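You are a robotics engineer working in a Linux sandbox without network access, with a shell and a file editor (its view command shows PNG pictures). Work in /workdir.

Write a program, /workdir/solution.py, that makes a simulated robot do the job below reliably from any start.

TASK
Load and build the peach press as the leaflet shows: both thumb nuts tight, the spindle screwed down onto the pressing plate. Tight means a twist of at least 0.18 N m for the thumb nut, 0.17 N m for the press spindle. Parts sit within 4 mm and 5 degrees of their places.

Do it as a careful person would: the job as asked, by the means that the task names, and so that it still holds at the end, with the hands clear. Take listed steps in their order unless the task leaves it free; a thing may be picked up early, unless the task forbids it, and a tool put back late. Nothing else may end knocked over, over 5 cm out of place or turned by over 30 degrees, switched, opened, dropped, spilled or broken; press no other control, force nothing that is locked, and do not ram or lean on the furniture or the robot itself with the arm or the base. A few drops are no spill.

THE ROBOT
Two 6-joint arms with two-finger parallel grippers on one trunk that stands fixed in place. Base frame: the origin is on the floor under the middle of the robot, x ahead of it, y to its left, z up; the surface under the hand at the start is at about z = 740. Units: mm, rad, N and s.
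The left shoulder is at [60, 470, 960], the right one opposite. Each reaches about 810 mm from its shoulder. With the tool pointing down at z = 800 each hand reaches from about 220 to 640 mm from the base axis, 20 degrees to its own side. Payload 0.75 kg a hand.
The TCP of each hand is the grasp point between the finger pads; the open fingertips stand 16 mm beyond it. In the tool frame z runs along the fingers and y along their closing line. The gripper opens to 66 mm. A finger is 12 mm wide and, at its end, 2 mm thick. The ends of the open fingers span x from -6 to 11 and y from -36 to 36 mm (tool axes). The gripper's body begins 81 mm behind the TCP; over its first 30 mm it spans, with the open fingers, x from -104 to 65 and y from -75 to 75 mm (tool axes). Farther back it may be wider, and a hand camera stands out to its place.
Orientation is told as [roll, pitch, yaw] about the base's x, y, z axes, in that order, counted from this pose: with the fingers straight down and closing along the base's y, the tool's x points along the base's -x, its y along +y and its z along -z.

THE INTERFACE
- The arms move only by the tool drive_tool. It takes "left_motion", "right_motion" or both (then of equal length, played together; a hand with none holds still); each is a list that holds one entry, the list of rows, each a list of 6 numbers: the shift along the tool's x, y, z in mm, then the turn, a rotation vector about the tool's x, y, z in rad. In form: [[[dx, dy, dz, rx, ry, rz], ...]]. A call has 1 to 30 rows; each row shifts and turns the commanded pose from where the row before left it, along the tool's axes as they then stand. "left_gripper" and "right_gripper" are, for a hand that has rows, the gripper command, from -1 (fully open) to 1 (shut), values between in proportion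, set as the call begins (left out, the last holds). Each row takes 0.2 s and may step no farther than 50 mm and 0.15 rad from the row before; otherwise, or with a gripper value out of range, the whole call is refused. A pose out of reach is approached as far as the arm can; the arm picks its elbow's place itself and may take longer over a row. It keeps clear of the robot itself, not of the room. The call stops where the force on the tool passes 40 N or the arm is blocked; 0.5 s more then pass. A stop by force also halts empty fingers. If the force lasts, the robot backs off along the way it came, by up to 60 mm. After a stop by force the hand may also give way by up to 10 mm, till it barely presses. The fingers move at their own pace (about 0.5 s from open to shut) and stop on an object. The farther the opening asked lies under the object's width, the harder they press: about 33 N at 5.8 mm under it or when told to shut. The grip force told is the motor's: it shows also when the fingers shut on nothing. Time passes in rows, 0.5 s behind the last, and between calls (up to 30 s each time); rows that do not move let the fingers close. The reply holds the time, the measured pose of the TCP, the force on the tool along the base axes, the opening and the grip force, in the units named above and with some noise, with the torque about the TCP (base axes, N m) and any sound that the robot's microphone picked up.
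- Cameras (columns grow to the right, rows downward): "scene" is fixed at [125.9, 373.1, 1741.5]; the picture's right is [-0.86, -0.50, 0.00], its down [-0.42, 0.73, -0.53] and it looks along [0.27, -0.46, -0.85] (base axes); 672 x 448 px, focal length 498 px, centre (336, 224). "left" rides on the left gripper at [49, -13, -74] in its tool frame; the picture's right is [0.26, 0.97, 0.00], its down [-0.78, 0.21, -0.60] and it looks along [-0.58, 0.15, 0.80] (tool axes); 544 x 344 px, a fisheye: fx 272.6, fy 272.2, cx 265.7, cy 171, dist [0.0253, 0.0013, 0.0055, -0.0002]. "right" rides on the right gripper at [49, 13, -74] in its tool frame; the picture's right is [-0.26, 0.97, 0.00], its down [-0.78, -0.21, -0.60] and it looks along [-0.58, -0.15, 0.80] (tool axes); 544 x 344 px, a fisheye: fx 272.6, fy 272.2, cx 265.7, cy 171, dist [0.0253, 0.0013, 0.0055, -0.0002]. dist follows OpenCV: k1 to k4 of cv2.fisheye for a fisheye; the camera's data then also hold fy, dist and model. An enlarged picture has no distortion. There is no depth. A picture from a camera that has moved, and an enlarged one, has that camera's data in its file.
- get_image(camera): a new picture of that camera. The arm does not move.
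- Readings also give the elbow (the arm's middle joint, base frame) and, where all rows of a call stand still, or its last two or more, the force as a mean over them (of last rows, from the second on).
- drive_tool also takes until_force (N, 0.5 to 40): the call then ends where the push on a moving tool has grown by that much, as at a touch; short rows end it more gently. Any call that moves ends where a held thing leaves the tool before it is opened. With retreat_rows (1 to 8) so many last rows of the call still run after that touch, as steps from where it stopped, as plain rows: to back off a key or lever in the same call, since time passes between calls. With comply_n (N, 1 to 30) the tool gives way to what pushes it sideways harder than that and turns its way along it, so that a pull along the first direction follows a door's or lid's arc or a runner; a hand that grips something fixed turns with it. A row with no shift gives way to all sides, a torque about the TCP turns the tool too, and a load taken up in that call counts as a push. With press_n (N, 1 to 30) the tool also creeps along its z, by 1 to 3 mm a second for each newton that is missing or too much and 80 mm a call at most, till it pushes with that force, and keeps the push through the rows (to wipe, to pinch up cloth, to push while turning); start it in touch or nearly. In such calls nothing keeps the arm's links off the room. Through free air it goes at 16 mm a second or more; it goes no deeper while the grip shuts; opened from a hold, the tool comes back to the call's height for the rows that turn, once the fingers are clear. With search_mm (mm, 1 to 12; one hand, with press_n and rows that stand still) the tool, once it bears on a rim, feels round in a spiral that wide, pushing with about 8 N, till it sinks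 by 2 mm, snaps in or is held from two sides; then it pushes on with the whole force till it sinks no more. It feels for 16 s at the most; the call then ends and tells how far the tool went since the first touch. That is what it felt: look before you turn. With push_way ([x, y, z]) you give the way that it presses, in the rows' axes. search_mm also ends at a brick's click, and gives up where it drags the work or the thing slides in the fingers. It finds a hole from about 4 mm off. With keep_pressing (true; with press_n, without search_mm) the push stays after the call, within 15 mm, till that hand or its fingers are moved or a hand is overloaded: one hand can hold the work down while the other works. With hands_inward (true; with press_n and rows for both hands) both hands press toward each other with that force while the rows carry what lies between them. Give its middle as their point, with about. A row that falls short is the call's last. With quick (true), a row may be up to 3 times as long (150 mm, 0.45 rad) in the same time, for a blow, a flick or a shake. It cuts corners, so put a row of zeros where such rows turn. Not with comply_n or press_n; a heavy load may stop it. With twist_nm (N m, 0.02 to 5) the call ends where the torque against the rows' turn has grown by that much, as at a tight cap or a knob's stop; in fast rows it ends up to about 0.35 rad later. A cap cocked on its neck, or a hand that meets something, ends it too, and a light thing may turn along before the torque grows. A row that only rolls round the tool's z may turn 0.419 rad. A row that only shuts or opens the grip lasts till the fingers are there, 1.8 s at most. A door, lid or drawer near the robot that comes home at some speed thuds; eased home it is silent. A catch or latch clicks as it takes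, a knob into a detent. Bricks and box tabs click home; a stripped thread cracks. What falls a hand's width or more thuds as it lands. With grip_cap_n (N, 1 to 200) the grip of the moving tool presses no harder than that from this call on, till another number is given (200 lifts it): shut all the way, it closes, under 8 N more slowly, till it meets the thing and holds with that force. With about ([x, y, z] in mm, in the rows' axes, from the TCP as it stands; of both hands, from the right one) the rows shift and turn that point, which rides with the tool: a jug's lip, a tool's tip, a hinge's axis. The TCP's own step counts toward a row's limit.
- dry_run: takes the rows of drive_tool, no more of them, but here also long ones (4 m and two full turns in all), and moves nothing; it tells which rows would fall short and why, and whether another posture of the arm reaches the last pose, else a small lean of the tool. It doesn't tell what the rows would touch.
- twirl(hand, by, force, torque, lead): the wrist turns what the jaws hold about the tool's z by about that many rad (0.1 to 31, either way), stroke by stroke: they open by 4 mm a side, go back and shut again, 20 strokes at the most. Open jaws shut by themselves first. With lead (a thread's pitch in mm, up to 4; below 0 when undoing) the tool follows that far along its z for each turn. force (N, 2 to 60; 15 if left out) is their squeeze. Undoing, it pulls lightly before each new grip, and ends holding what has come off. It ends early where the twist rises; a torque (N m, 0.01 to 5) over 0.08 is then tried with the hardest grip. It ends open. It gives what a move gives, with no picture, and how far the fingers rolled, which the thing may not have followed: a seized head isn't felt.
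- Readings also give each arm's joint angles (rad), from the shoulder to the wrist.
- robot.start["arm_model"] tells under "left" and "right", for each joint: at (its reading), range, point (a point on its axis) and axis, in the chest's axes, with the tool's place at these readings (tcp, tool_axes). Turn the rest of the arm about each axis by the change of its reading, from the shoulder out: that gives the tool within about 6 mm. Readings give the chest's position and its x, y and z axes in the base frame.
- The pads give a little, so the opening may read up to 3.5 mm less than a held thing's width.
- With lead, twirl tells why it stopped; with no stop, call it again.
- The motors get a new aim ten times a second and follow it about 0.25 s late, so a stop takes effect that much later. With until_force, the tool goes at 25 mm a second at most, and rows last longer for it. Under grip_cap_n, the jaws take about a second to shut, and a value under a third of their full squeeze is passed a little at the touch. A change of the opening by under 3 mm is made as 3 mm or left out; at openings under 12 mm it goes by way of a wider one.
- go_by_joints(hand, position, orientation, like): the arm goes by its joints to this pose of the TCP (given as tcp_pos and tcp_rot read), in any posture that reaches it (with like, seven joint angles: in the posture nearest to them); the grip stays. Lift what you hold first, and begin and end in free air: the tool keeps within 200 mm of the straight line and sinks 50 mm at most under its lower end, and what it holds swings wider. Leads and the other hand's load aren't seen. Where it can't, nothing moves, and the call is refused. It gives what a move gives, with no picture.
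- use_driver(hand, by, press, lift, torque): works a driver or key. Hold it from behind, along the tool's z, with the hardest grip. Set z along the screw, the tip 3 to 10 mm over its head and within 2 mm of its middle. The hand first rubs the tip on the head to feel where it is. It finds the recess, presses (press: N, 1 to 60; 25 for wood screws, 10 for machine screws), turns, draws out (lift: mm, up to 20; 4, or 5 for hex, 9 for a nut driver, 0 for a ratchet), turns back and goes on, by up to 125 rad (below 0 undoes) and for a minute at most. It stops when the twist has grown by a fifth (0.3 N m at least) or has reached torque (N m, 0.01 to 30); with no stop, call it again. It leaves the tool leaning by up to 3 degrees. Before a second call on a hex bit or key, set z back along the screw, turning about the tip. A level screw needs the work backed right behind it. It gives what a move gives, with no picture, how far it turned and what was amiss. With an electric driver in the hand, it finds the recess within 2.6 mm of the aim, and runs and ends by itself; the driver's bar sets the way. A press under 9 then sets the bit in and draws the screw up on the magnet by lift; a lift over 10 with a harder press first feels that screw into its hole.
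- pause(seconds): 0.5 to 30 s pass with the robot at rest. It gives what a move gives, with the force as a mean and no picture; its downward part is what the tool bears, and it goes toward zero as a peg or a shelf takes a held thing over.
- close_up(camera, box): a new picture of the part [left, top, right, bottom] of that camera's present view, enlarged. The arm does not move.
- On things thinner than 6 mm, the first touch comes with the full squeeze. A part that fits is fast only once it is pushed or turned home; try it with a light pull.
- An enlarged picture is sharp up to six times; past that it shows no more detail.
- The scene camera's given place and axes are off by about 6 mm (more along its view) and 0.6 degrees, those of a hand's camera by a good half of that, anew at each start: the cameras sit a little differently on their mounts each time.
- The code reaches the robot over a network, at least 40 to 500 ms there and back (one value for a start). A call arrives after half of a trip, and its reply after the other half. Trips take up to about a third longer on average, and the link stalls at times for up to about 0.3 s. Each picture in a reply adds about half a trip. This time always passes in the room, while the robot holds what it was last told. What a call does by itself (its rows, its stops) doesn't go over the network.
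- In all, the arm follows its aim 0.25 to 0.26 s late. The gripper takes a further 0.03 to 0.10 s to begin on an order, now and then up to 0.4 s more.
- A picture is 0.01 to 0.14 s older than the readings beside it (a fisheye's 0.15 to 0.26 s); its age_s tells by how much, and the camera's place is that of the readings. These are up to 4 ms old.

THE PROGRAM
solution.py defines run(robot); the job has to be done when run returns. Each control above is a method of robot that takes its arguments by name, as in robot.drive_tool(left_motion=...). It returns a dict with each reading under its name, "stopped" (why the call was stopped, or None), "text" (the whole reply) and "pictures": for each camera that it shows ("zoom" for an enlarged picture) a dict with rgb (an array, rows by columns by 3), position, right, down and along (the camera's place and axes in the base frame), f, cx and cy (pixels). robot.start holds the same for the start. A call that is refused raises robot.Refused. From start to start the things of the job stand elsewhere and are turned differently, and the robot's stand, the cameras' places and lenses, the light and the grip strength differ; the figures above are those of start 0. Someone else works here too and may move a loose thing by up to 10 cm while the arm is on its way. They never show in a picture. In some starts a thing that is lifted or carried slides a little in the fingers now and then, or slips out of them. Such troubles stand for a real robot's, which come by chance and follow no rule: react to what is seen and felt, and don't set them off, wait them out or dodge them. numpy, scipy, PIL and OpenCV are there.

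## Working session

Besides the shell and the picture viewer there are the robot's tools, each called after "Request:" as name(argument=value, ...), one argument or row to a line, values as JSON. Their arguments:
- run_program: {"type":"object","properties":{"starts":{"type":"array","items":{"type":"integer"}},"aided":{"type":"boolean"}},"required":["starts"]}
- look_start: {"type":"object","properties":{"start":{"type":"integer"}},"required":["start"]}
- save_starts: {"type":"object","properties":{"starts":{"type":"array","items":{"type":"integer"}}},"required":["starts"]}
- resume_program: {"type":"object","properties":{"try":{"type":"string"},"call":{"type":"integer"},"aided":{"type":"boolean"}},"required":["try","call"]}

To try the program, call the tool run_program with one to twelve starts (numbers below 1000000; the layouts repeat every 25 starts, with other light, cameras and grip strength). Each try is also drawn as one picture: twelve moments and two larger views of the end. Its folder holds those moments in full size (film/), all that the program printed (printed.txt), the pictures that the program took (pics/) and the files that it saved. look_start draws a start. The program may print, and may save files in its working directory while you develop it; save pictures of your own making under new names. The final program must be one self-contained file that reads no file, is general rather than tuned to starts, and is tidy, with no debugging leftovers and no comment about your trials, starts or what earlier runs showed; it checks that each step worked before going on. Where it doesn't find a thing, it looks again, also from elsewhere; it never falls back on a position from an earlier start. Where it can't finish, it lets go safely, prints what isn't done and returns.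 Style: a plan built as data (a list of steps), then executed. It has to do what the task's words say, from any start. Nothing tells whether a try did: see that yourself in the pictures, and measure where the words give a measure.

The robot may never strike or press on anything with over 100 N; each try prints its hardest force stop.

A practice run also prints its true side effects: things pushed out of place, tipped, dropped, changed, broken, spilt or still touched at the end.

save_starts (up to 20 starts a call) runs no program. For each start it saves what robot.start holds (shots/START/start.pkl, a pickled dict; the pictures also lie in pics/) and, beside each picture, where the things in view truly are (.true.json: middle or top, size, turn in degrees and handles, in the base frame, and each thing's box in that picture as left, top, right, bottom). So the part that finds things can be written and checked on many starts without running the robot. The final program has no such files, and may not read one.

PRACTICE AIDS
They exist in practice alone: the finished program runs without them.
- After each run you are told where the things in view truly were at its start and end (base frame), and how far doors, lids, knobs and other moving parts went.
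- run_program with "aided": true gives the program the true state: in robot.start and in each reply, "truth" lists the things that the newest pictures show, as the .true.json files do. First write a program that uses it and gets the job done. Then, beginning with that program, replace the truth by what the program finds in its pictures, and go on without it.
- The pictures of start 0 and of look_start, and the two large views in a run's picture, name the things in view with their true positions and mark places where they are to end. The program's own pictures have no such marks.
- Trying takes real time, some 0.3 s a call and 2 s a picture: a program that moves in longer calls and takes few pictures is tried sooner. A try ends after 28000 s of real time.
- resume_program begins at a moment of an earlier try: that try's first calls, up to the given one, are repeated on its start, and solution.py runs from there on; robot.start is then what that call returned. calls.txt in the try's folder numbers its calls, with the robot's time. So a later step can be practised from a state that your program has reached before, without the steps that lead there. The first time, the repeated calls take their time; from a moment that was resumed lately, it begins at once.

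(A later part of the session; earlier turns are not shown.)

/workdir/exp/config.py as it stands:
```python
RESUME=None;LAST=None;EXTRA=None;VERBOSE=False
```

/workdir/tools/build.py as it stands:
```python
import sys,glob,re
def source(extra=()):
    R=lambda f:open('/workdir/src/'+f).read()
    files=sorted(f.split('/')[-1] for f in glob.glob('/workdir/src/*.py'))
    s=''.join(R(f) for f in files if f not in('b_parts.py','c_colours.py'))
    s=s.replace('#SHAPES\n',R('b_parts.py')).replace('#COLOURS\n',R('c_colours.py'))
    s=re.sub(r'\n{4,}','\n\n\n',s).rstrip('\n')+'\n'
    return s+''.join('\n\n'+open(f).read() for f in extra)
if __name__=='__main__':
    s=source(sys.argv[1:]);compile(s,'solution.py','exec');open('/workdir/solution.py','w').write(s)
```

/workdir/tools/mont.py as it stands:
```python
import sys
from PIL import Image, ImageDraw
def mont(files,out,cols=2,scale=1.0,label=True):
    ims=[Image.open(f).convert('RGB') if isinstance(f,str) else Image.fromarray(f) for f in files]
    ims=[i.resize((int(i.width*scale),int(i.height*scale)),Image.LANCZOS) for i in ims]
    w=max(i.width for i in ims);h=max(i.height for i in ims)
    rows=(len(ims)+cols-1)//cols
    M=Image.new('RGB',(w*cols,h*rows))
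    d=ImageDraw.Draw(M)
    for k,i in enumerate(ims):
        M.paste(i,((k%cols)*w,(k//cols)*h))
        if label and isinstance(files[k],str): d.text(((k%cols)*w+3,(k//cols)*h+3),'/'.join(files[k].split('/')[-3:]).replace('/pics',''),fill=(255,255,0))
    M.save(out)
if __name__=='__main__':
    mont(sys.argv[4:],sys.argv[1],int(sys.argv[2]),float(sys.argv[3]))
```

```bash
cd /workdir && cat src/f_finding.py && cat src/b_parts.py
```

```text
# ---------------------------------------------------------------- finding things

SURVEYS = [[(380, 430, -8), (520, 400, 15), (480, 150, 20), (380, 150, -8)],
           [(340, 280, -14), (450, 520, 8), (580, 470, 28), (540, 260, 28), (420, 100, 12)],
           [(310, 480, -16), (440, 300, 0), (500, 200, 24), (340, 140, -14)]]
WHOLE_TABLE = (130, -820), (1020, 680)
LOADS = {DISH: (RING,), BOARD: (DRAIN, DIVIDER, PRESSER)}
SIGHTING_NOISE = np.array([0.4, 0.4, 0.4, 0.1 * DEG, 0.1 * DEG, 0.1 * DEG])


def doubt(shape, across, wobble=None):
    """The spread for a fit of a lying thing whose place is known to about `across` mm."""
    wobble = shape.wobble if wobble is None else wobble
    turned = across / shape.radius if shape.symmetry or wobble > 0.02 else 0
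    return [across, across, 0.7 + 40 * wobble, wobble, wobble, min(turned, 0.2)]


def extent(thing, margin):
    """Points around a thing, for a picture to hold."""
    points = carry(thing.pose, thing.shape.creases[::3, 0])
    return points + margin * unit(points - thing.middle)


def on_table(pose):
    return shift(*pose[:2, 3], TABLE) @ turn('z', heading(pose[:3, 0]))


def aligned(goal, pose, shape):
    """The goal, turned about its z as near to a pose as the shape's symmetry allows."""
    relative = invert(goal) @ pose
    angle = np.arctan2(relative[1, 0] - relative[0, 1], relative[0, 0] + relative[1, 1])
    return goal @ turn('z', angle - wrap(angle, shape.symmetry) if shape.symmetry else angle)


class Scout:
    """Finds the things in the arms' pictures, and calibrates the arms on the press base."""

    def __init__(self, arms, room, base):
        self.arms, self.room, self.base = arms, room, base
        self.sightings = []
        self.misses = []    # where a hand came for a fallen thing and did not see it
        self.mirages = []   # where a shape seemed to be, but was not on a closer look

    def survey(self, stations):
        views = []
        for arm in self.arms:
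            self.room.make_way(arm)
            for x, y, tilt in stations:
                tool = shift(x, y * np.sign(arm.shoulder[1]), 1090) @ pointing(0, tilt * DEG)
                self.room.travel(arm, arm.solve(tool))
                views.append(arm.look())
            self.room.park(arm)
            if arm.table_colour is None:
                arm.table_colour = table_colour(views[-len(stations):])
        return views

    def clashes(self, thing, pose):
        """Whether a thing in a pose would be where another is, or where it was seen not to be."""
        points = carry(pose, thing.shape.creases[:, 0])
        middle = carry(pose, thing.shape.middle[None])[0]
        depth = 3.5 if thing.shape in GRIPS else 7.0
        twins = [carry(self.base.pose @ solid.pose, thing.shape.middle[None])[0]
                 for solid in self.base.shape.solids if getattr(solid, 'shape', None) is thing.shape]
        twins += [place for shape, place in self.mirages if shape is thing.shape]
        return (any(length(middle - twin) < 14 for twin in twins)
                or any((other.distance(points) < -depth).mean() > 0.06
                       or max(thing.shape.radius, other.shape.radius) < 70 and length(middle - other.middle) < 22
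                       for other in self.room.others(thing)))

    def find(self, thing, views, area=WHOLE_TABLE, spread=None, raised=False):
        """Looks for a thing all over an area, on the table or `raised` on others; gives it a pose if it is there.

        With a `spread` of its own, for an arm not yet calibrated or a fallen thing, a single view has to do.
        """
        shape, others = thing.looks, self.room.others(thing)
        places, rests = self.room.resting_places(thing, *area, raised), thing.bare_rests if raised else thing.rests
        found = [(score, view, pose) for view in views for score, pose in likely_poses(view, shape, rests, places)]
        found = [entry for entry in sorted(found, key=lambda entry: -entry[0])
                 if raised or not self.clashes(thing, entry[2])]
        best, best_merit = None, 0.42
        for _, view, pose in found[:8]:
            first = fit(view, shape, pose, spread or doubt(shape, 2 + shape.radius / 18), others)
            first = right_way_round(view, shape, first, others)
            if (first.merit < 0.35 or self.clashes(thing, first.pose)
                    or shape in TRAYS and not view.shows(first.pose, shape, 0.45)
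                    or raised and not self.room.bears(thing, first.pose)):
                continue
            merits = [first.merit]
            if not spread:
                witnesses = [other for other in views if other is not view and other.shows(first.pose, shape)]
                checks = [fit(other, shape, first.pose, doubt(shape, 2.5), others) for other in witnesses[:3]]
                merits += [check.merit for check in checks if check.share > 0.6]
            merit = (sum(merits) + 0.4) / (len(merits) + 1)
            if merit > best_merit:
                best, best_merit, thing.seen_from = first.pose, merit, view.eye
            if best_merit > 0.66:
                break
        if best is not None:
            thing.pose, thing.merit = best, best_merit
        return best is not None

    def confirm(self, thing):
        """Takes a closer look at a part that was not seen clearly; tells whether it is there."""
        if thing.merit > 0.52 or thing.shape not in GRIPS:
            return True
        arm = self.nearest_first(thing.middle)[0]
        views = (self.look_down_on(arm, thing.middle, tilt, thing.shape.radius + 40, 330) for tilt in (0, 30 * DEG))
        merits = []
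        for view in filter(None, views):
            seen = fit(view, thing.shape, thing.pose, doubt(thing.shape, 5), self.room.others(thing))
            merits.append(seen.near_merit)
            if seen.near_merit > 0.5:
                thing.pose, thing.seen_from = seen.pose, view.eye
                return True
        self.mirages += [(thing.shape, thing.middle)] * bool(merits)
        return not merits

    def find_all(self, views):
        """Looks for the things that have no pose yet, a tray first under its load; gives those still missing."""
        for thing in self.room.things:
            loads = [other.middle[:2] for other in self.room.others() if other.shape in LOADS.get(thing.shape, ())]
            for area in [(load - 110, load + 110) for load in loads] + [WHOLE_TABLE]:
                for _ in range(3):
                    if thing.pose is not None or not self.find(thing, views, area) or self.confirm(thing):
                        break
                    thing.pose = None
        return [thing for thing in self.room.things if thing.pose is None]

    def find_table_edges(self, views):
        """Takes the table to begin where most of a line across the pictures shows wood."""
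        def first_wooden(lines):
            wood = shown = 0
            for view in views:
                seen = carry(invert(view.pose), lines)
                free = view.sample(view.free, view.project(seen)) & (seen[..., 2] > 30)
                wood = wood + (free * view.sample(view.paint('wood'), view.project(seen))).sum(1, float)
                shown = shown + free.sum(1)
            return lines[np.argmax(np.minimum.accumulate((wood > 0.35 * shown)[::-1])[::-1] & (shown > 0)), 0]

        across, along = np.arange(0, 250, 4.0), np.linspace(0, 1, 80)
        self.room.front = first_wooden(shift(100 + across[:, None], 1000 * along - 500, TABLE)[..., :3, 3])[0]
        self.room.right = first_wooden(shift(300 + 500 * along, across[:, None] - 830, TABLE)[..., :3, 3])[1]

    def calibration_postures(self, arm, count):
        """Postures, as unlike each other as can be, from which the camera sees the base."""
        azimuth, tilt, spin, far = grid(np.arange(-180, 180, 20) * DEG, np.arange(0, 66, 13) * DEG,
                                        np.arange(-180, 180, 45) * DEG, [230, 300, 380, 460, 560])
        tools = pointing(azimuth, tilt, spin)
        target = self.base.pose[:3, 3] + [0, 0, 40]
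        tools[:, :3, 3] = target - (far[:, None] * (tools[:, :3, :3] @ [-0.16, 0, 0.99])
                                    + tools[:, :3, :3] @ arm.mount[:3, 3])
        joints = arm.solve(tools)
        good = (joint_margin(joints) > 0.05) & (joints[:, 4] > 0.4) & (tools[:, 2, 3] > 1030)
        good[good] = self.room.clearance(arm, joints[good]) > 22
        joints, far = joints[good], far[good]
        chosen = [far.argmin()]
        while len(chosen) < count:
            apart = length((joints[:, None] - joints[chosen]) * [1, 2, 1.5, 0.7, 1, 0.5]).min(1)
            chosen.append((apart / far ** 1.5).argmax())
        return sorted(joints[chosen], key=lambda posture: posture[5])

    def calibrate(self, arm):
        """Looks at the base from many sides to learn where the arm and its camera truly are."""
        good = 0
        for count in (8, 12):
            for joints in self.calibration_postures(arm, count):
                if not self.room.travel(arm, joints, must=False):
                    continue
                far = length(arm.tool()[:3, 3] - self.base.middle) + 80
                view = arm.look(extent(self.base, 15 + far * (0.04 if good > 1 else 0.12)))
                seen = fit(view, self.base.shape, self.base.pose, [0.05 * far] * 3 + [0.05] * 3)
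                if seen.merit > 0.5:
                    self.sightings.append((arm, view.joints, invert(view.pose) @ seen.pose))
                    self.solve_errors()
                    good += 1
            if good >= 6:
                arm.mount_doubt = 1.2
                return self.room.park(arm)
        raise Trouble(f'the {arm.side} camera did not see the press base clearly')

    def solve_errors(self):
        start = shift(*self.base.pose[:2, 3], TABLE) @ turn('z', heading(self.base.pose[:3, 0]))

        def misses(values):
            self.base.pose = start @ shift(*values[:2]) @ turn('z', values[2] / 100)
            parts = [values[3:]]
            for arm, errors in zip(self.arms, values[3:].reshape(2, -1)):
                arm.correct(errors)
                own = [sighting[1:] for sighting in self.sightings if sighting[0] is arm]
                if own:
                    joints, seen = map(np.array, zip(*own))
                    miss = step_of(invert(self.base.pose) @ arm.tool(joints) @ arm.mount @ seen)
                    parts.append((miss / SIGHTING_NOISE).ravel())
            return np.concatenate(parts)

        first = np.concatenate([np.zeros(3)] + [arm.errors for arm in self.arms])
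        misses(least_squares(misses, first, loss='soft_l1', f_scale=2, max_nfev=40).x)

    def nearest_first(self, point):
        return sorted(self.arms, key=lambda arm: length(arm.shoulder - point))

    def look_down_on(self, arm, point, tilt, radius=150, far=260):
        """A picture of all that lies around a point, or None if the arm can't take it."""
        toward = heading(point - arm.shoulder)
        tools = pointing(toward + np.array([0, 0.5, -0.5])[:, None], tilt + np.arange(0, 50, 8) * DEG).reshape(-1, 4, 4)
        tools[:, :3, 3] = point - far * tools[:, :3, 2]
        joints = arm.solve(tools)
        good = (joint_margin(joints) > 0.05) & (self.room.clearance(arm, joints) > 25)
        self.room.make_way(arm)
        if good.any() and self.room.travel(arm, joints[good.argmax()], must=False):
            return arm.look(point + around(radius, 0))
        return None

    def examine(self, thing):
        """Tells from a close picture which way up a fallen thing lies; False if it is not there after all."""
        shape, others, middle = thing.looks, self.room.others(thing), thing.middle
        view = self.look_down_on(self.nearest_first(middle)[0], middle, 0, shape.radius + 25, 130 + shape.radius)
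        if view is None:
            return True
        ground = max(carry(thing.pose, shape.creases[:, 0])[:, 2].min() - 3, TABLE)
        places = patch(shape, middle[:2] - 30, middle[:2] + 30, ground)
        guesses = [pose for rest in thing.bare_rests for _, pose in likely_poses(view, shape, [rest], places)[:2]]
        fits = [fit(view, shape, guess, [3, 3, 4, 0.12, 0.12, 0.12], others) for guess in guesses + [thing.pose]]
        best = max(fits, key=lambda seen: seen.near_merit + shape.detail * np.cos(lean(seen.pose)))
        best = right_way_round(view, shape, best, others)
        if best.near_merit > 0.45:
            thing.pose, thing.seen_from = best.pose, view.eye
        return best.near_merit > 0.45

    def find_caught(self, thing):
        """Looks for a thing that left the fingers over the press right below, where it may have caught."""
        shape, others = thing.looks, self.room.others(thing)
        if not thing.fallen or self.base.distance(carry(thing.pose, shape.creases[:, 0])).min() > 45:
            return False
        view = self.look_down_on(self.nearest_first(thing.middle)[0], thing.middle, 0, shape.radius + 25, 150)
        guesses = shift(z=[0, -14, -28, -42] if view else []) @ thing.pose
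        fits = [fit(view, shape, guess, [4, 4, 5, 0.07, 0.07, 0.07], others) for guess in guesses]
        fits = [seen for seen in fits if seen.near_merit > 0.66 and self.room.bears(thing, seen.pose)]
        if fits:
            thing.pose, thing.seen_from = max(fits, key=lambda seen: seen.near_merit).pose, view.eye
        return bool(fits)

    def note_miss(self, thing):
        """Takes a place for a mirage when a hand has twice come there in vain."""
        if any(length(thing.middle - place) < 25 for place in self.misses):
            self.mirages.append((thing.shape, thing.middle))
        self.misses += [thing.middle] * thing.fallen

    def finds(self, thing):
        """Tells for each of ever wider ways to look for a thing whether it was found so."""
        yield self.find_caught(thing)
        point = np.r_[thing.middle[:2], TABLE]
        arm, near, leaning = self.nearest_first(point)[0], (point[:2] - 230, point[:2] + 230), [4, 4, 6, 0.2, 0.2, 0.1]
        views = []
        for tilt, radius, far in ((0, 150, 260), (20 * DEG, 260, 360)):
            views += filter(None, [self.look_down_on(arm, point, tilt, radius, far)])
            yield self.find(thing, views[-1:], near)
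        for raised in (True, False) if thing.shape in GRIPS else ():
            yield self.find(thing, views, near, leaning, raised)
        for stations in SURVEYS:
            yield self.find(thing, self.survey(stations)) and self.confirm(thing)

    def search(self, thing, lost=True):
        """Looks for a thing that is not where it was: around that place first, then all over the table."""
        if lost:
            print(f'{thing.name}: looking for it again')
        last_pose = thing.pose
        self.room.floor += 70
        try:
            if not any(found and (not thing.fallen or self.examine(thing)) for found in self.finds(thing)):
                thing.pose, self.mirages = last_pose, []
                raise Trouble(f'the {thing.name} is nowhere to be seen')
        finally:
            self.room.floor -= 70
        if thing.shape.symmetry == np.pi and not thing.fallen:
            thing.pose = aligned(thing.pose, last_pose, thing.shape)
        self.room.bed(thing)
def around(radius, z, count=10):
    angle = np.linspace(0, 2 * np.pi, count, endpoint=False)
    return np.c_[radius * np.cos(angle), radius * np.sin(angle), z + 0 * angle]


def spots(xs, ys, z):
    return np.array(grid(xs, ys, [z]), float).T


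POST_X, BASE_TOP, RECESS_FLOOR, POST_TOP, STUD_TOP = 78.0, 17.0, 12.0, 115.0, 143.0
POSTS = (-POST_X, POST_X)
PEDESTAL, DISH_FLOOR = 20.0, 4.0

BASE = Shape([Block((-100, -65, 0), (100, 65, BASE_TOP),
                    [Bore((48.7, RECESS_FLOOR), (48.7, 16), (50, BASE_TOP), blind=True)])]
             + [Round((8, BASE_TOP), (8, POST_TOP), x=x) for x in POSTS]
             + [Round((4, POST_TOP), (4, STUD_TOP - 1), (3, STUD_TOP), x=x) for x in POSTS],
             paints={'green': spots((-94, -60, -20, 20, 60, 94), (-59, -30, 30, 59), BASE_TOP)}, symmetry=np.pi)
BARE_STUD = Shape([Round((8, -25), (8, -0.8), (7.2, 0)), Round((4, 0), (4, 26.5), (2.9, 28))])
STUD_END = Shape([Round((4, -7.5), (4, 3.5), (3, 4.5))])    # over the bar, counted from where a nut first rests
PAN = Shape([Round((46.5, 0), (55.7, 26.3), bores=[Bore((46.6, 4), (54.9, 26.3), blind=True)]),
             Round((4, 4), (4, 10), (2.5, 11.7))],
            paints={'grey': np.vstack([around(38, 5), around(18, 5, 5)])})
DRAIN = Shape([Round((28, 0), (28, 7.6), bores=[Bore((4.6, 6.4), (5.8, 7.6))])],
              paints={'slate': np.vstack([around(26, 7.6), around(9, 7.6, 4)])},
              rests=[shift(z=PEDESTAL), shift()])
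RING = Shape([Round((24.5, 0), (26.1, 8), (24.5, 16), bores=[Bore((9, 16))])], [circle(11.5, 16)],
             paints={'peach': np.vstack([around(21, 16), around(15, 16, 5)])},
             rests=[shift(z=DISH_FLOOR), shift()], falls=(90,))
DIVIDER = Shape([Round((28, 1), (28, 3.8), (27, 5))], paints={'white': np.vstack([around(23, 5), around(8, 5, 4)])},
                rests=[shift(z=PEDESTAL), shift()])
SLEEVE = Shape([Round((32.5, 0), (32.5, 65.6), bores=[Bore((29.5, 0), (29.5, 64.3), (31, 66))])], falls=(90,))
PRESSER = Shape([Round((28.1, 0), (28.1, 5.2), (26.7, 6.8)), Round((11, 6.8), (11, 34.1)),
                 Round((8.8, 34.1), (8.8, 37))],
                paints={'brown': around(20, 6.8), 'grey': around(4, 37, 4)},
                rests=[shift(z=PEDESTAL), shift()], falls=(120, 180))
BAR = Shape([Block((-94, -15, 0), (94, 15, 16), [Bore((5.4, 16), x=x) for x in POSTS] + [Bore((7.4, 16))])],
            [circle(12.4, 16)], paints={'green': spots((-89, -62, -42, -22, 22, 42, 62, 89), (-9, 9), 16)},
            symmetry=np.pi, wobble=0.18, falls=(90, -90, 180))
NUT = Shape([Round((9, 0), (9, 5.4)), Round((15, 5.4), (15, 16.5), (14.5, 17), bores=[Bore((4.4, 16.3), (4.9, 17))])],
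            paints={'brass': around(10, 17, 8)}, falls=(42, 90, 180), detail=-0.05)
SPINDLE = Shape([Round((3, 0), (4.4, 1.5), (4.4, 16)), Round((6, 16), (6, 61)), Knob(23.7, 1.1, 61, 78, 1.0)],
                paints={'red': np.vstack([around(19, 65, 7), around(19, 74, 7)])}, wobble=0.1, spins=(0, 15, 30, 45),
                rests=[shift(-50, 0, 3.5) @ turn('y', 71 * DEG), shift(-50, 0, 28) @ turn('y', 90 * DEG),
                       shift(z=78) @ DOWN], head=69.5)
DISH = Shape([Block((-80, -45, 0), (80, 45, DISH_FLOOR))]
             + [Block((-80, y, DISH_FLOOR), (80, y + 5, 7)) for y in (-45, 40)]
             + [Block((x, -45, DISH_FLOOR), (x + 5, 45, 7)) for x in (-80, 75)],
             paints={'grey': np.vstack([spots((-70, 0, 70), (-30, 0, 30), DISH_FLOOR)])}, symmetry=np.pi)
BOARD = Shape([Block((-125, -40, 0), (125, 40, 9))] + [Round((20, 9), (20, PEDESTAL), x=x) for x in (-85, 0, 85)],
              paints={'brown': spots((-119, -43, 43, 119), (-33, -20, 20, 33), 9)}, symmetry=np.pi)
REST = Shape([Block((-130, -25, 0), (130, 25, 5)), Block((80, -25, 5), (130, 25, 40), [Bore((7, 40), x=105)])]
             + [Block((x - 4.7, -25, 5), (x + 4.7, 25, 15.3)) for x in (-80, 20)],
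             paints={'brown': np.vstack([spots((-120, -95, -60, -30, 0, 45), (-17, 17), 5),
                                         spots((88, 122), (-17, 17), 40)])}, symmetry=2 * np.pi)
TRAYS = (DISH, BOARD, REST)
# The leaflet faces the robot to within 40 degrees.
LEAFLET = Shape([Block((-210, 0, -1), (210, 297, 0))], symmetry=80 * DEG, wobble=0.01,
                paints={'grey': spots(range(-200, 201, 40), (9, 50, 100, 160), 0),
                        'wood': np.vstack([spots(range(-200, 201, 40), [-10], 20), spots((-226, 226), (5, 20), 0)])},
                rests=[turn('z', -130 * DEG) @ turn('x', 63 * DEG)])
BEHIND_LEAFLET = Shape([Block((-215, 0, -500), (215, 297, -25))])
```

```bash
cd /workdir && cat exp/harness.py && cat tools/go.sh && cat exp/x7.py && ls runs/071_start135 | head -50 && tail -40 runs/071_start135/log.txt
```

```text
# ---- development harness
import pickle,os,time,traceback,sys
np.set_printoptions(precision=1,suppress=True,linewidth=200)
exec(open('/workdir/exp/config.py').read())
class Spy:
    def __init__(s,r,n0=0): s.r=r;s.n=n0;s.start=r.start;s.Refused=r.Refused;s.truth=[];s.t=0;s.last=None
    def __getattr__(s,k):
        f=getattr(s.r,k)
        def g(**a):
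            s.n+=1;r=f(**a);s.t=r.get('t',s.t);s.last=r
            sd=next((x for x in('left','right') if x+'_motion' in a or a.get('hand')==x),None)
            if sd and sd+'_tcp_pos' in r:
                fr=sys._getframe(1);nm=[]
                while fr and len(nm)<5:
                    if fr.f_code.co_name not in('drive','<genexpr>') and fr.f_code.co_name not in nm:nm.append(fr.f_code.co_name)
                    fr=fr.f_back
                with open('trace.txt','a') as ff:builtins.print(s.n,f'{s.t:.0f}',sd[0],'<'.join(nm[:3]),len(a[sd+'_motion'][0]) if sd+'_motion' in a else 'J',np.round(r[sd+'_tcp_pos'],1).tolist(),np.round(np.array(r[sd+'_joint angles'])[[0,1,3,4,5,6]],2).tolist(),'F',np.round(r[sd+'_ft_force']).astype(int).tolist(),'o',r[sd+'_opening'],'STOP' if r.get('stopped') else '',file=ff)
            if k=='close_up':
                t=r.get('truth');s.truth=(t['things'] if isinstance(t,dict) else t) or []
            if r.get('stopped') or any('out of reach' in x for x in r) or k in('twirl',) or 'sound' in r['text'].lower() or 'heard' in r['text'].lower():
                log('!!',k,[l for l in r['text'].split('\n') if not l.startswith(('left_','right_','chest','t:','left joints','right joints'))])
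            return r
        return g
Arm.force=property(lambda s:np.array(SPY.last.get(s.side+'_ft_force',[0,0,0])))
SPY=None;T0=time.time();JOB=None;FITS=[]
import builtins
def log(*a):
    with open('log.txt','a') as f:builtins.print(f'[{SPY.n} {SPY.t:.0f}s {time.time()-T0:.0f}]',*a,file=f)
def print(*a):log('>>',*a)
def shape_name(sh): return next((k for k,v in globals().items() if k.isupper() and isinstance(v,Shape) and v.solids is sh.solids),'PRESS')
_fit=fit
def fit(view,shape,guess,spread,others=(),pivot=None):
    r=_fit(view,shape,guess,spread,others,pivot);who=sys._getframe(1).f_code.co_name
    who=sys._getframe(2).f_code.co_name if who in('refit','fit_held') else who
    if who in('find','<listcomp>','calibrate'):return r
    n=shape_name(shape);d=step_of(invert(guess)@r.pose);m=carry(r.pose,shape.middle[None])[0]
    tr=min(SPY.truth,key=lambda t:length(np.array(t['centre'])-m),default=None)
    log(f'  {who} {n} e{r.edges:.2f} p{r.paint:.2f} s{r.share:.2f} moved',d[:3],d[3:]/DEG,('truth '+str(m-tr['centre'])) if tr and length(m-tr['centre'])<30 else '')
    if not hasattr(view,'im'):view.im=view.rgb.copy();view.n=SPY.n
    k=Sketch(view,shape,r.pose,others)
    for u,w in k.pixels(r.pose,k.edges[:,0]):
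        if abs(u)<2000 and abs(w)<2000:cv2.circle(view.im,(int(u*16),int(w*16)),14,(0,255,255) if n in('PRESS','BASE') else (255,0,255),-1,cv2.LINE_AA,4)
    cv2.imwrite(f'ov{view.n:04d}.jpg',view.im[...,::-1])
    FITS.append(dict(n=SPY.n,who=who,name=n,guess=guess,spread=spread,pose=r.pose,cam=view.pose,tool=view.tool,side=view.arm.side,opening=view.opening,f=view.focal,c=view.centre,mount=view.arm.mount,colour=view.arm.table_colour,png=cv2.imencode('.png',view.rgb)[1],others=[(shape_name(o.shape),o.pose) for o in others],seated={t.name:p for t,p in JOB.press.seated.items()}))
    return r
_settle=Arm.settle
def settle(self,goal,riding=np.eye(4),*a,**k):
    n=SPY.n;ok=_settle(self,goal,riding,*a,**k);now=self.tool()@riding
    if VERBOSE:log('    settle',ok,SPY.n-n,now[:3,3]-goal[:3,3],step_of(now@invert(goal))[3:]/DEG,'F',self.force)
    return ok
Arm.settle=settle
_survey=Scout.survey;VIEWS=[]
def survey(self,st):
    v=_survey(self,st);VIEWS.extend(dict(side=x.arm.side,joints=x.joints,f=x.focal,c=x.centre,png=cv2.imencode('.png',x.rgb)[1]) for x in v);return v
Scout.survey=survey
_grip=Arm.grip
def grip(self,opening,*a,**k):
    _grip(self,opening,*a,**k)
    if opening==0:log('  grip',self.side,self.opening,SPY.last[self.side+'_grasp_force'],'tilt',round((np.pi-lean(self.tool()))/DEG),'q',np.round(self.joints,2).tolist())
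Arm.grip=grip
_look=Arm.look
def look(self,*a):
    n=SPY.n;v=_look(self,*a)
    if JOB.press.seated:watch('look')
    return v
Arm.look=look
_straight=Arm.straight
def straight(self,goal,*a,**k):
    ok=_straight(self,goal,*a,**k)
    if sys._getframe(1).f_code.co_name=='pull':log('    pull',ok,self.tool()[:3,3],goal[:3,3],'F',self.force,self.opening)
    return ok
Arm.straight=straight
WATCH=globals().get('WATCH',False);KNOWN={}
def watch(tag,pic=False):
    if pic:
        t=SPY.get_image(camera='scene').get('truth');t=(t['things'] if isinstance(t,dict) else t) or []
    else:t=SPY.truth
    out=[]
    for x in t:
        if x['name'] in('leaflet','thumb nut','press spindle') or length(np.array(x['centre'][:2])-JOB.base.pose[:2,3])>12:continue
        k=x['name'].split()[-2 if 'plate' in x['name'] else -1]+(str(int(x['centre'][2]>783)) if 'ring' in x['name'] else '');v=(*map(int,x['centre']),int(x['yaw']),x['tilt'])
        if KNOWN.get(k)!=v:out.append(f'{k}{v}'.replace(' ',''))
        KNOWN[k]=v
    if out:log('  ~',tag,*out)
_stroke=Screwing.stroke
def stroke(self):
    watch('before',WATCH);t=_stroke(self);log('  stroke',t,'left',round(self.left_to_go(),1),self.arm.force);watch('after',WATCH);return t
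Screwing.stroke=stroke
_tighten=Screwing.tighten
def tighten(self):
    n=SPY.n;TW.clear();t=_tighten(self);log('  tighten',round(t,2),SPY.n-n,'left',round(self.left_to_go(),1),' '.join(f'{100*a:.0f}/{100*(b-TW[0][1]):.0f}' for a,b in TW));return t
TW=[];_twist=Arm.twist
def twist(self):
    t=_twist(self);TW.append((t,self.joints[5]));return t
Arm.twist=twist
Screwing.tighten=tighten
def state(job,i):
    return dict(i=i,n=SPY.n,arms=[{k:v for k,v in a.__dict__.items() if k not in('robot','held','grips')}|{'held':a.held and a.held.name} for a in job.arms],poses={k:t.pose for k,t in job.named.items()},seated={t.name:p for t,p in job.press.seated.items()},room=(job.room.front,job.room.right,job.room.floor))
def restore(robot,S):
    st=dict(robot.r.start);st['pictures']={a['side']:a['lens'] for a in S['arms']}
    for a in S['arms']:
        for k,v in(('_tcp_pos',[400,0,1000]),('_tcp_rot',[0,0,0]),('_opening',66),('_ft_force',[0]*3),('_ft_torque',[0]*3),('_joint angles',[0]*7)):st.setdefault(a['side']+k,v)
    robot.start=st;job=Job(robot)
    for a,d in zip(job.arms,S['arms']):a.__dict__.update(d);a.held=d['held'] and job.named[d['held']]
    for k,p in S['poses'].items():job.named[k].pose=p
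    for k,p in S['seated'].items():job.named[k].pose=job.base.pose@p;job.press.add(job.named[k])
    job.room.front,job.room.right,job.room.floor=S['room'];return job
def run(robot):
    global SPY,JOB
    SPY=Spy(robot);first=0
    if RESUME:
        S=pickle.load(open(f'/workdir/runs/{RESUME[0]}/state{RESUME[1]}.pkl','rb'));SPY.n=S['n'];job=restore(SPY,S);first=S['i']+(S['i']>8 and RESUME[0]<'057')
    else:job=Job(SPY)
    JOB=job;i=first
    try:
        for i,(title,action,details) in list(enumerate(PLAN))[first:LAST]:
            log('==',i,title);action(job,**details);pickle.dump(state(job,i+1),open(f'state{i+1}.pkl','wb'))
            if i==0:
                pickle.dump(VIEWS,open('survey.pkl','wb'));log('found','; '.join(f'{k} {t.middle.round().astype(int).tolist()}' for k,t in job.named.items()),job.room.front,job.room.right)
        log('== end')
        if EXTRA:exec(open(EXTRA).read(),dict(globals(),job=job,robot=SPY))
    except Exception as e:pickle.dump(state(job,-1),open('state99.pkl','wb'));log(''.join(l+'\n' for l in traceback.format_exc().split('\n') if 'File' in l or l[:1]!=' ')[-600:]);builtins.print('FAILED',i,repr(e)[:150])
    pickle.dump(FITS,open('fits.pkl','wb'));pickle.dump(VIEWS,open('survey.pkl','wb'))
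#!/bin/bash
# go.sh [run i [last [extra [verbose]]]]
cd /workdir
if [ -n "$1" ] && [ "$1" != - ]; then R="('$1',$2)"; python -c "import pickle;print('resume call',pickle.load(open('runs/$1/state$2.pkl','rb'))['n'])"; else R=None; fi
X=None; [ -n "$4" ] && [ "$4" != - ] && X="'/workdir/$4'"
echo "RESUME=$R;LAST=${3:-None};EXTRA=$X;VERBOSE=${5:-True}" > exp/config.py; [ -f exp/more.py ] && cat exp/more.py >> exp/config.py
python tools/build.py exp/harness.py && python -c "import solution"
B0=job.base.pose[:2,3].copy()
def moved():return length(job.base.pose[:2,3]-B0)>10
keep=job.hands.best_spot;keep2=job.hands.put_costs
job.hands.best_spot=lambda t,*a:(np.inf,None,np.zeros((2,14))+np.array([[np.inf],[0]])) if t.shape is DIVIDER and not moved() else keep(t,*a)
job.hands.put_costs=lambda t,*a:keep2(t,*a)+np.array([[np.inf if t.shape is DIVIDER and not moved() else 0],[0]])
for i in (5,6,7):
    title,action,details=PLAN[i];log('==',i,title);action(job,**details)
job.stand_clear()
log('== end2')
calls.txt
film
film.png
fits.pkl
log.txt
ov0091.jpg
ov0096.jpg
ov0106.jpg
ov0125.jpg
ov0128.jpg
ov0147.jpg
ov0152.jpg
ov0154.jpg
ov0160.jpg
ov0178.jpg
ov0181.jpg
ov0202.jpg
ov0213.jpg
ov0215.jpg
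ov0223.jpg
ov0240.jpg
ov0242.jpg
ov0250.jpg
ov0255.jpg
ov0258.jpg
ov0265.jpg
ov0291.jpg
ov0294.jpg
ov0304.jpg
ov0309.jpg
ov0311.jpg
ov0319.jpg
ov0337.jpg
ov0339.jpg
ov0351.jpg
ov0357.jpg
ov0360.jpg
ov0366.jpg
ov0381.jpg
ov0383.jpg
ov0420.jpg
ov0427.jpg
ov0430.jpg
ov0435.jpg
ov0437.jpg
ov0443.jpg
ov0459.jpg
ov0461.jpg
ov0489.jpg
ov0500.jpg
[1262 2194s 2372]   examine NUT e0.28 p0.88 s0.97 moved [ 0.4  1.3 -1.8] [-0.5 -1.3  0. ] 
[1262 2194s 2372]   examine NUT e0.42 p0.88 s1.00 moved [ 1.   0.3 -0.2] [ 0.8  3.3 -0. ] 
[1262 2194s 2372]   examine NUT e0.16 p0.88 s1.00 moved [-2.8  0.7  0.5] [3.9 7.  0. ] 
[1262 2194s 2373]   examine NUT e0.15 p0.84 s1.00 moved [ 1.6 -1.5 -1.6] [ 2.  14.5 -0. ] 
[1262 2194s 2373]   examine NUT e0.43 p0.87 s1.00 moved [ 0.4 -1.  -3.3] [ 7.2  1.1 -1.6] 
[1265 2203s 2383]   examine NUT e0.35 p1.00 s1.00 moved [ 0.7  0.4 -2. ] [-1.1  2.2  1.7] 
[1265 2203s 2383]   examine NUT e0.34 p1.00 s1.00 moved [ 4.1  8.1 -0.3] [-2.4  3.  -0.9] 
[1265 2203s 2383]   examine NUT e0.42 p1.00 s1.00 moved [ 1.  -4.3  0.2] [-14.1  -2.8  -0.2] 
[1265 2203s 2384]   examine NUT e0.31 p1.00 s1.00 moved [ 1.8 -1.2  0.8] [-6.8 -4.3 -0.8] 
[1265 2203s 2384]   examine NUT e0.10 p0.77 s1.00 moved [ 0.1 -2.   0.1] [-6.3  3.3 -0. ] 
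[1265 2203s 2384]   examine NUT e0.20 p0.91 s1.00 moved [3.6 3.5 4. ] [ 2.8 -8.5 -0.2] 
[1265 2203s 2384]   examine NUT e0.28 p1.00 s1.00 moved [ 1.  -1.1  2.8] [-0.9 -1.7  4.2] 
[1265 2203s 2384]   examine NUT e0.23 p0.50 s0.99 moved [-0.8 -8.9  2.8] [ 0.3 -2.9 -4.1] 
[1265 2203s 2385]   examine NUT e0.33 p1.00 s1.00 moved [ 0.5  0.8 -2.6] [-17.1   0.4  -0.2] 
[1268 2211s 2393]   examine NUT e0.15 p0.67 s1.00 moved [-1.3 -1.  -1.1] [-15.6   8.7  -1.7] 
[1268 2211s 2393]   examine NUT e0.16 p0.59 s1.00 moved [-3.8 -2.5 -3.9] [ 1.3 -2.6 -1.2] 
[1268 2211s 2394]   examine NUT e0.21 p1.00 s1.00 moved [ 0.6  0.8 -2.5] [ 9.5 -2.1  0. ] 
[1268 2211s 2394]   examine NUT e0.21 p0.91 s1.00 moved [-3.8  1.3 -1.6] [ 6.4 13.2  0. ] 
[1268 2211s 2394]   examine NUT e0.29 p0.95 s0.98 moved [ 0.7 -0.5 -0.3] [ 0.6 -1.3  0.1] 
[1268 2211s 2395]   examine NUT e0.42 p0.88 s1.00 moved [-0.6  1.2 -0.8] [0.4 3.2 0. ] 
[1268 2211s 2395]   examine NUT e0.21 p0.89 s1.00 moved [-1.  -0.1  2.3] [-2.7  7.1 -1.2] 
[1268 2211s 2395]   examine NUT e0.15 p0.93 s1.00 moved [ 5.  -2.4 -1.6] [-4.9  7.   0.3] 
[1268 2211s 2396]   examine NUT e0.35 p1.00 s1.00 moved [-3.1 -1.3  1.5] [-4.9 -0.5  0. ] 
[1356 2347s 2522] e 2461, in try_seat
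  File "solution.py", line 1866, in pick
  File "solution.py", line 1442, in search
<run_path>.Trouble: the first thumb nut is nowhere to be seen

During handling of the above exception, another exception occurred:

Traceback (most recent call last):
  File "solution.py", line 2704, in run
  File "solution.py", line 2518, in screw_part
  File "solution.py", line 2470, in seat_part
  File "solution.py", line 2470, in <genexpr>
  File "solution.py", line 2358, in careful
  File "solution.py", line 1442, in search
<run_path>.Trouble: the first thumb nut is nowhere to be seen
```

```bash
cd /workdir && cat tools/dev.py && cat tools/dry.py && cat tmp/t88.py
```

```text
import sys,glob,pickle,time,types
sys.path.insert(0,'/workdir/tools')
from build import source
from mont import mont
open('/workdir/tmp/lib.py','w').write(source());sys.path.insert(0,'/workdir/tmp')
from lib import *
np.set_printoptions(precision=2,suppress=True,linewidth=200)
DATA={int(f.split('start')[1].split('/')[0]):f for f in sorted(glob.glob('/workdir/runs/01[34]*/data.pkl'))}
def load(s,cal=True):
    D=pickle.load(open(DATA[s],'rb'));st=dict(D['start']);st['pictures']=D['lens'];st.setdefault('left_joint angles',[0]*7);st.setdefault('right_joint angles',[0]*7);rb=types.SimpleNamespace(start=st)
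    arms={k:Arm(rb,k) for k in SHOULDERS};V=[]
    for sh in D['shots'][1:]:
        p=dict(sh['pic']);p['rgb']=cv2.imdecode(p['png'],1);a=arms[sh['side']];a.opening=sh['opening'];a.joints=arm_joints(a.given_root,camera_pose(p)@invert(a.given_mount));v=View(p,a);v.tag=sh['tag'];v.info=sh;V.append(v)
    for a in arms.values():
        a.table_colour=table_colour([v for v in V if v.arm is a and v.tag=='survey'])
    if cal:
        C=pickle.load(open(f'/workdir/tmp/cal{s}.pkl','rb'))
        for k,a in arms.items():a.correct(C[k]);a.mount_doubt=1.
        D['base']=C['base']
    return D,arms,V
def truth(D,name): return [t for t in D['truth'] if t['name']==name]
def tpose(t): return shift(*t['centre'][:2],TABLE)@turn('z',t['yaw']*DEG)
def draw(v,shape,pose,s=1,others=(),im=None,col=(255,0,255)):
    if im is None: im=cv2.resize(v.rgb,None,fx=s,fy=s,interpolation=cv2.INTER_CUBIC)
    k=Sketch(v,shape,pose,others)
    for u,w in k.pixels(pose,k.edges[:,0]):
        if abs(u)<2000 and abs(w)<2000: cv2.circle(im,(int(((u+.5)*s-.5)*16),int(((w+.5)*s-.5)*16)),18,col,-1,cv2.LINE_AA,4)
    return im
NAMES={'press base':BASE,'juice pan':PAN,'drain plate':DRAIN,'peach ring':RING,'divider plate':DIVIDER,'press sleeve':SLEEVE,'pressing plate':PRESSER,'cross bar':BAR,'thumb nut':NUT,'press spindle':SPINDLE,'fruit dish':DISH,'plate board':BOARD,'spindle rest':REST,'leaflet':LEAFLET}
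def job_at(run,i):
    S=pickle.load(open(f'/workdir/runs/{run}/state{i}.pkl','rb'));st={'pictures':{a['side']:a['lens'] for a in S['arms']}}
    for a in S['arms']:
        for k,v in(('_tcp_pos',[400,0,1000]),('_tcp_rot',[0,0,0]),('_opening',66),('_ft_force',[0]*3),('_ft_torque',[0]*3),('_joint angles',[0]*7)):st[a['side']+k]=v
    job=Job(types.SimpleNamespace(start=st))
    for a,d in zip(job.arms,S['arms']):a.__dict__.update(d);a.held=d['held'] and job.named[d['held']]
    for k,p in S['poses'].items():job.named[k].pose=p
    for k,p in S['seated'].items():job.named[k].pose=job.base.pose@p;job.press.add(job.named[k])
    job.room.front,job.room.right,job.room.floor=S['room'];return job
def fit_view(F):
    a=types.SimpleNamespace(opening=F['opening'],joints=None,tool=lambda j=None:F['tool'],mount=F['mount'],mount_doubt=1.2,table_colour=F['colour'],side=F['side'])
    return View(dict(rgb=cv2.imdecode(F['png'],1),f=F['f'],cx=F['c'][0],cy=F['c'][1]),a)
def fits(run): return pickle.load(open(f'/workdir/runs/{run}/fits.pkl','rb'))
# dry.py [layouts] : plays the planner (pulls, relays, seats) on recorded surveys without the robot
import os,sys;os.environ['OMP_NUM_THREADS']='1';os.environ['OPENBLAS_NUM_THREADS']='1'
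exec(open('/workdir/tools/dev.py').read())
import multiprocessing as mp,lib
RUNS={}
for f in sorted(glob.glob('/workdir/runs/0[4-9]*/state1.pkl')):RUNS[int(f.split('start')[1].split('/')[0])%25]=f.split('/')[-2]
def pulls(job,trail,rng,out):
    h=Hauler(job.hands,job.base)
    for _ in range(10):
        p=h.next_pull()
        if p is None:return
        post,target,things,arm,wrist=p
        if things:
            t=things[0];way=[Thing('',BASE,pose) for tr in TRAILS for pose in pulled(job.base.pose,post,target[None],tr)[0]]
            c,spot,_=job.hands.best_spot(t,job.hands.pick_costs(t).min(1),np.zeros((2,len(GRIPS[t.shape].tools))),way)
            if spot is None or not np.isfinite(c):out.append('a!');return
            t.pose=spot;out.append('a')
        else:job.base.pose=pulled(job.base.pose,post,target[None]+rng.normal(size=2)*4,trail)[0,-1];out.append('p')
def costs(job,seat):
    t=seat.thing;pick,g=job.hands.pick_costs(t).min(1),GRIPS[t.shape];spot=None
    for spare,dem in((SPARE,g.sight_costs+g.slant_costs),(.01,g.sight_costs)):
        put=job.hands.put_costs(t,job.press.mouth(seat),seat.entry,spare)+dem;d,r=(pick+put).min(),np.inf
        if d>RELAY_COST:r,spot,_=job.hands.best_spot(t,pick,put,());r+=RELAY_COST
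        if np.isfinite(min(d,r)):break
    return d,r,spot,put,pick
def one(a):
    L,trail=a;job=job_at(RUNS[L],1);N=job.named;out=[];rng=np.random.default_rng(int(trail));pulls(job,trail,rng,out)
    b=job.base.pose;sh=np.array([x.shoulder for x in job.arms]);far=length(b[:2,3]-sh[:,:2])
    rel=abs(wrap(heading(b[:3,0])-heading(b[:3,3]-sh[0]),np.pi))/DEG
    s=f'{L:2d} {trail:.0f} front {job.room.front:.0f} {"".join(out):8s} ({b[0,3]:.0f},{b[1,3]:4.0f}) L{far[0]:.0f}/{rel:2.0f} R{far[1]:.0f} |'
    for title,act,d in PLAN[2:14]:
        if act is Job.centre_ring:continue
        d=dict(d);t=N[d.pop('name')];d['guides']=[N[k] for k in d.get('guides',())];seat=Seat(t,**d)
        dd,r,spot,put,pick=costs(job,seat)
        k='X' if not np.isfinite(put).any() else 'U' if not np.isfinite(pick).any() else f'{dd:.0f}' if dd<r else f'R{r:.0f}' if np.isfinite(r) else 'H'
        t.pose=job.press.place(seat)
        if seat.thread:
            try:Screwing(job.hands,job.press,t,seat.thread)
            except Trouble:k+='!'
        s+=f' {k:>3s}';job.press.add(t)
    return s
if __name__=='__main__':
    Ls=list(map(int,sys.argv[1:])) or sorted(RUNS)
    with mp.Pool(2) as p:
        for r in p.imap(one,[(L,t) for L in Ls for t in (170.,400.)]):print(r,flush=True)
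import glob,re,numpy as np
stops=[];ok=[]
for f in sorted(glob.glob('/workdir/runs/0[3-7]*/trace.txt')):
    log=open(f.replace('trace','log')).read();force={int(m) for m in re.findall(r'\[(\d+) [^\]]*\] !!.*passed its limit',log)};blocked={int(m) for m in re.findall(r'\[(\d+) [^\]]*\] !!.*was blocked',log)}
    prev={}
    for l in open(f):
        m=re.match(r'(\d+) (\d+) (\w) (\S+) (\w+) (\[.*?\]) (\[.*?\]) F (\[.*?\]) o (\S+)',l)
        if not m:continue
        n,s,who=int(m[1]),m[3],m[4];p,q,F=eval(m[6]),eval(m[7]),eval(m[8])
        if s in prev:
            if n in force or n in blocked:stops.append((f.split('/')[-2],n,'F' if n in force else 'B',who,m[5],round(p[2]),prev[s][2],q[2],q[4],F,m[9]))
            elif 'travel' in who and 'follow' in who:ok.append((prev[s][2],q[2],int(m[5])))
        prev[s]=q
for s in stops:print(*s)
ok=np.array(ok)
for a,b in((0,.3),(.3,.4),(.4,.5),(.5,.6),(.6,.7),(.7,.8),(.8,.9),(.9,1)):print(a,b,'leaving',((ok[:,0]>a)&(ok[:,0]<=b)&(ok[:,1]>ok[:,0]+.2)).sum(),'arriving',((ok[:,1]>a)&(ok[:,1]<=b)).sum())
```

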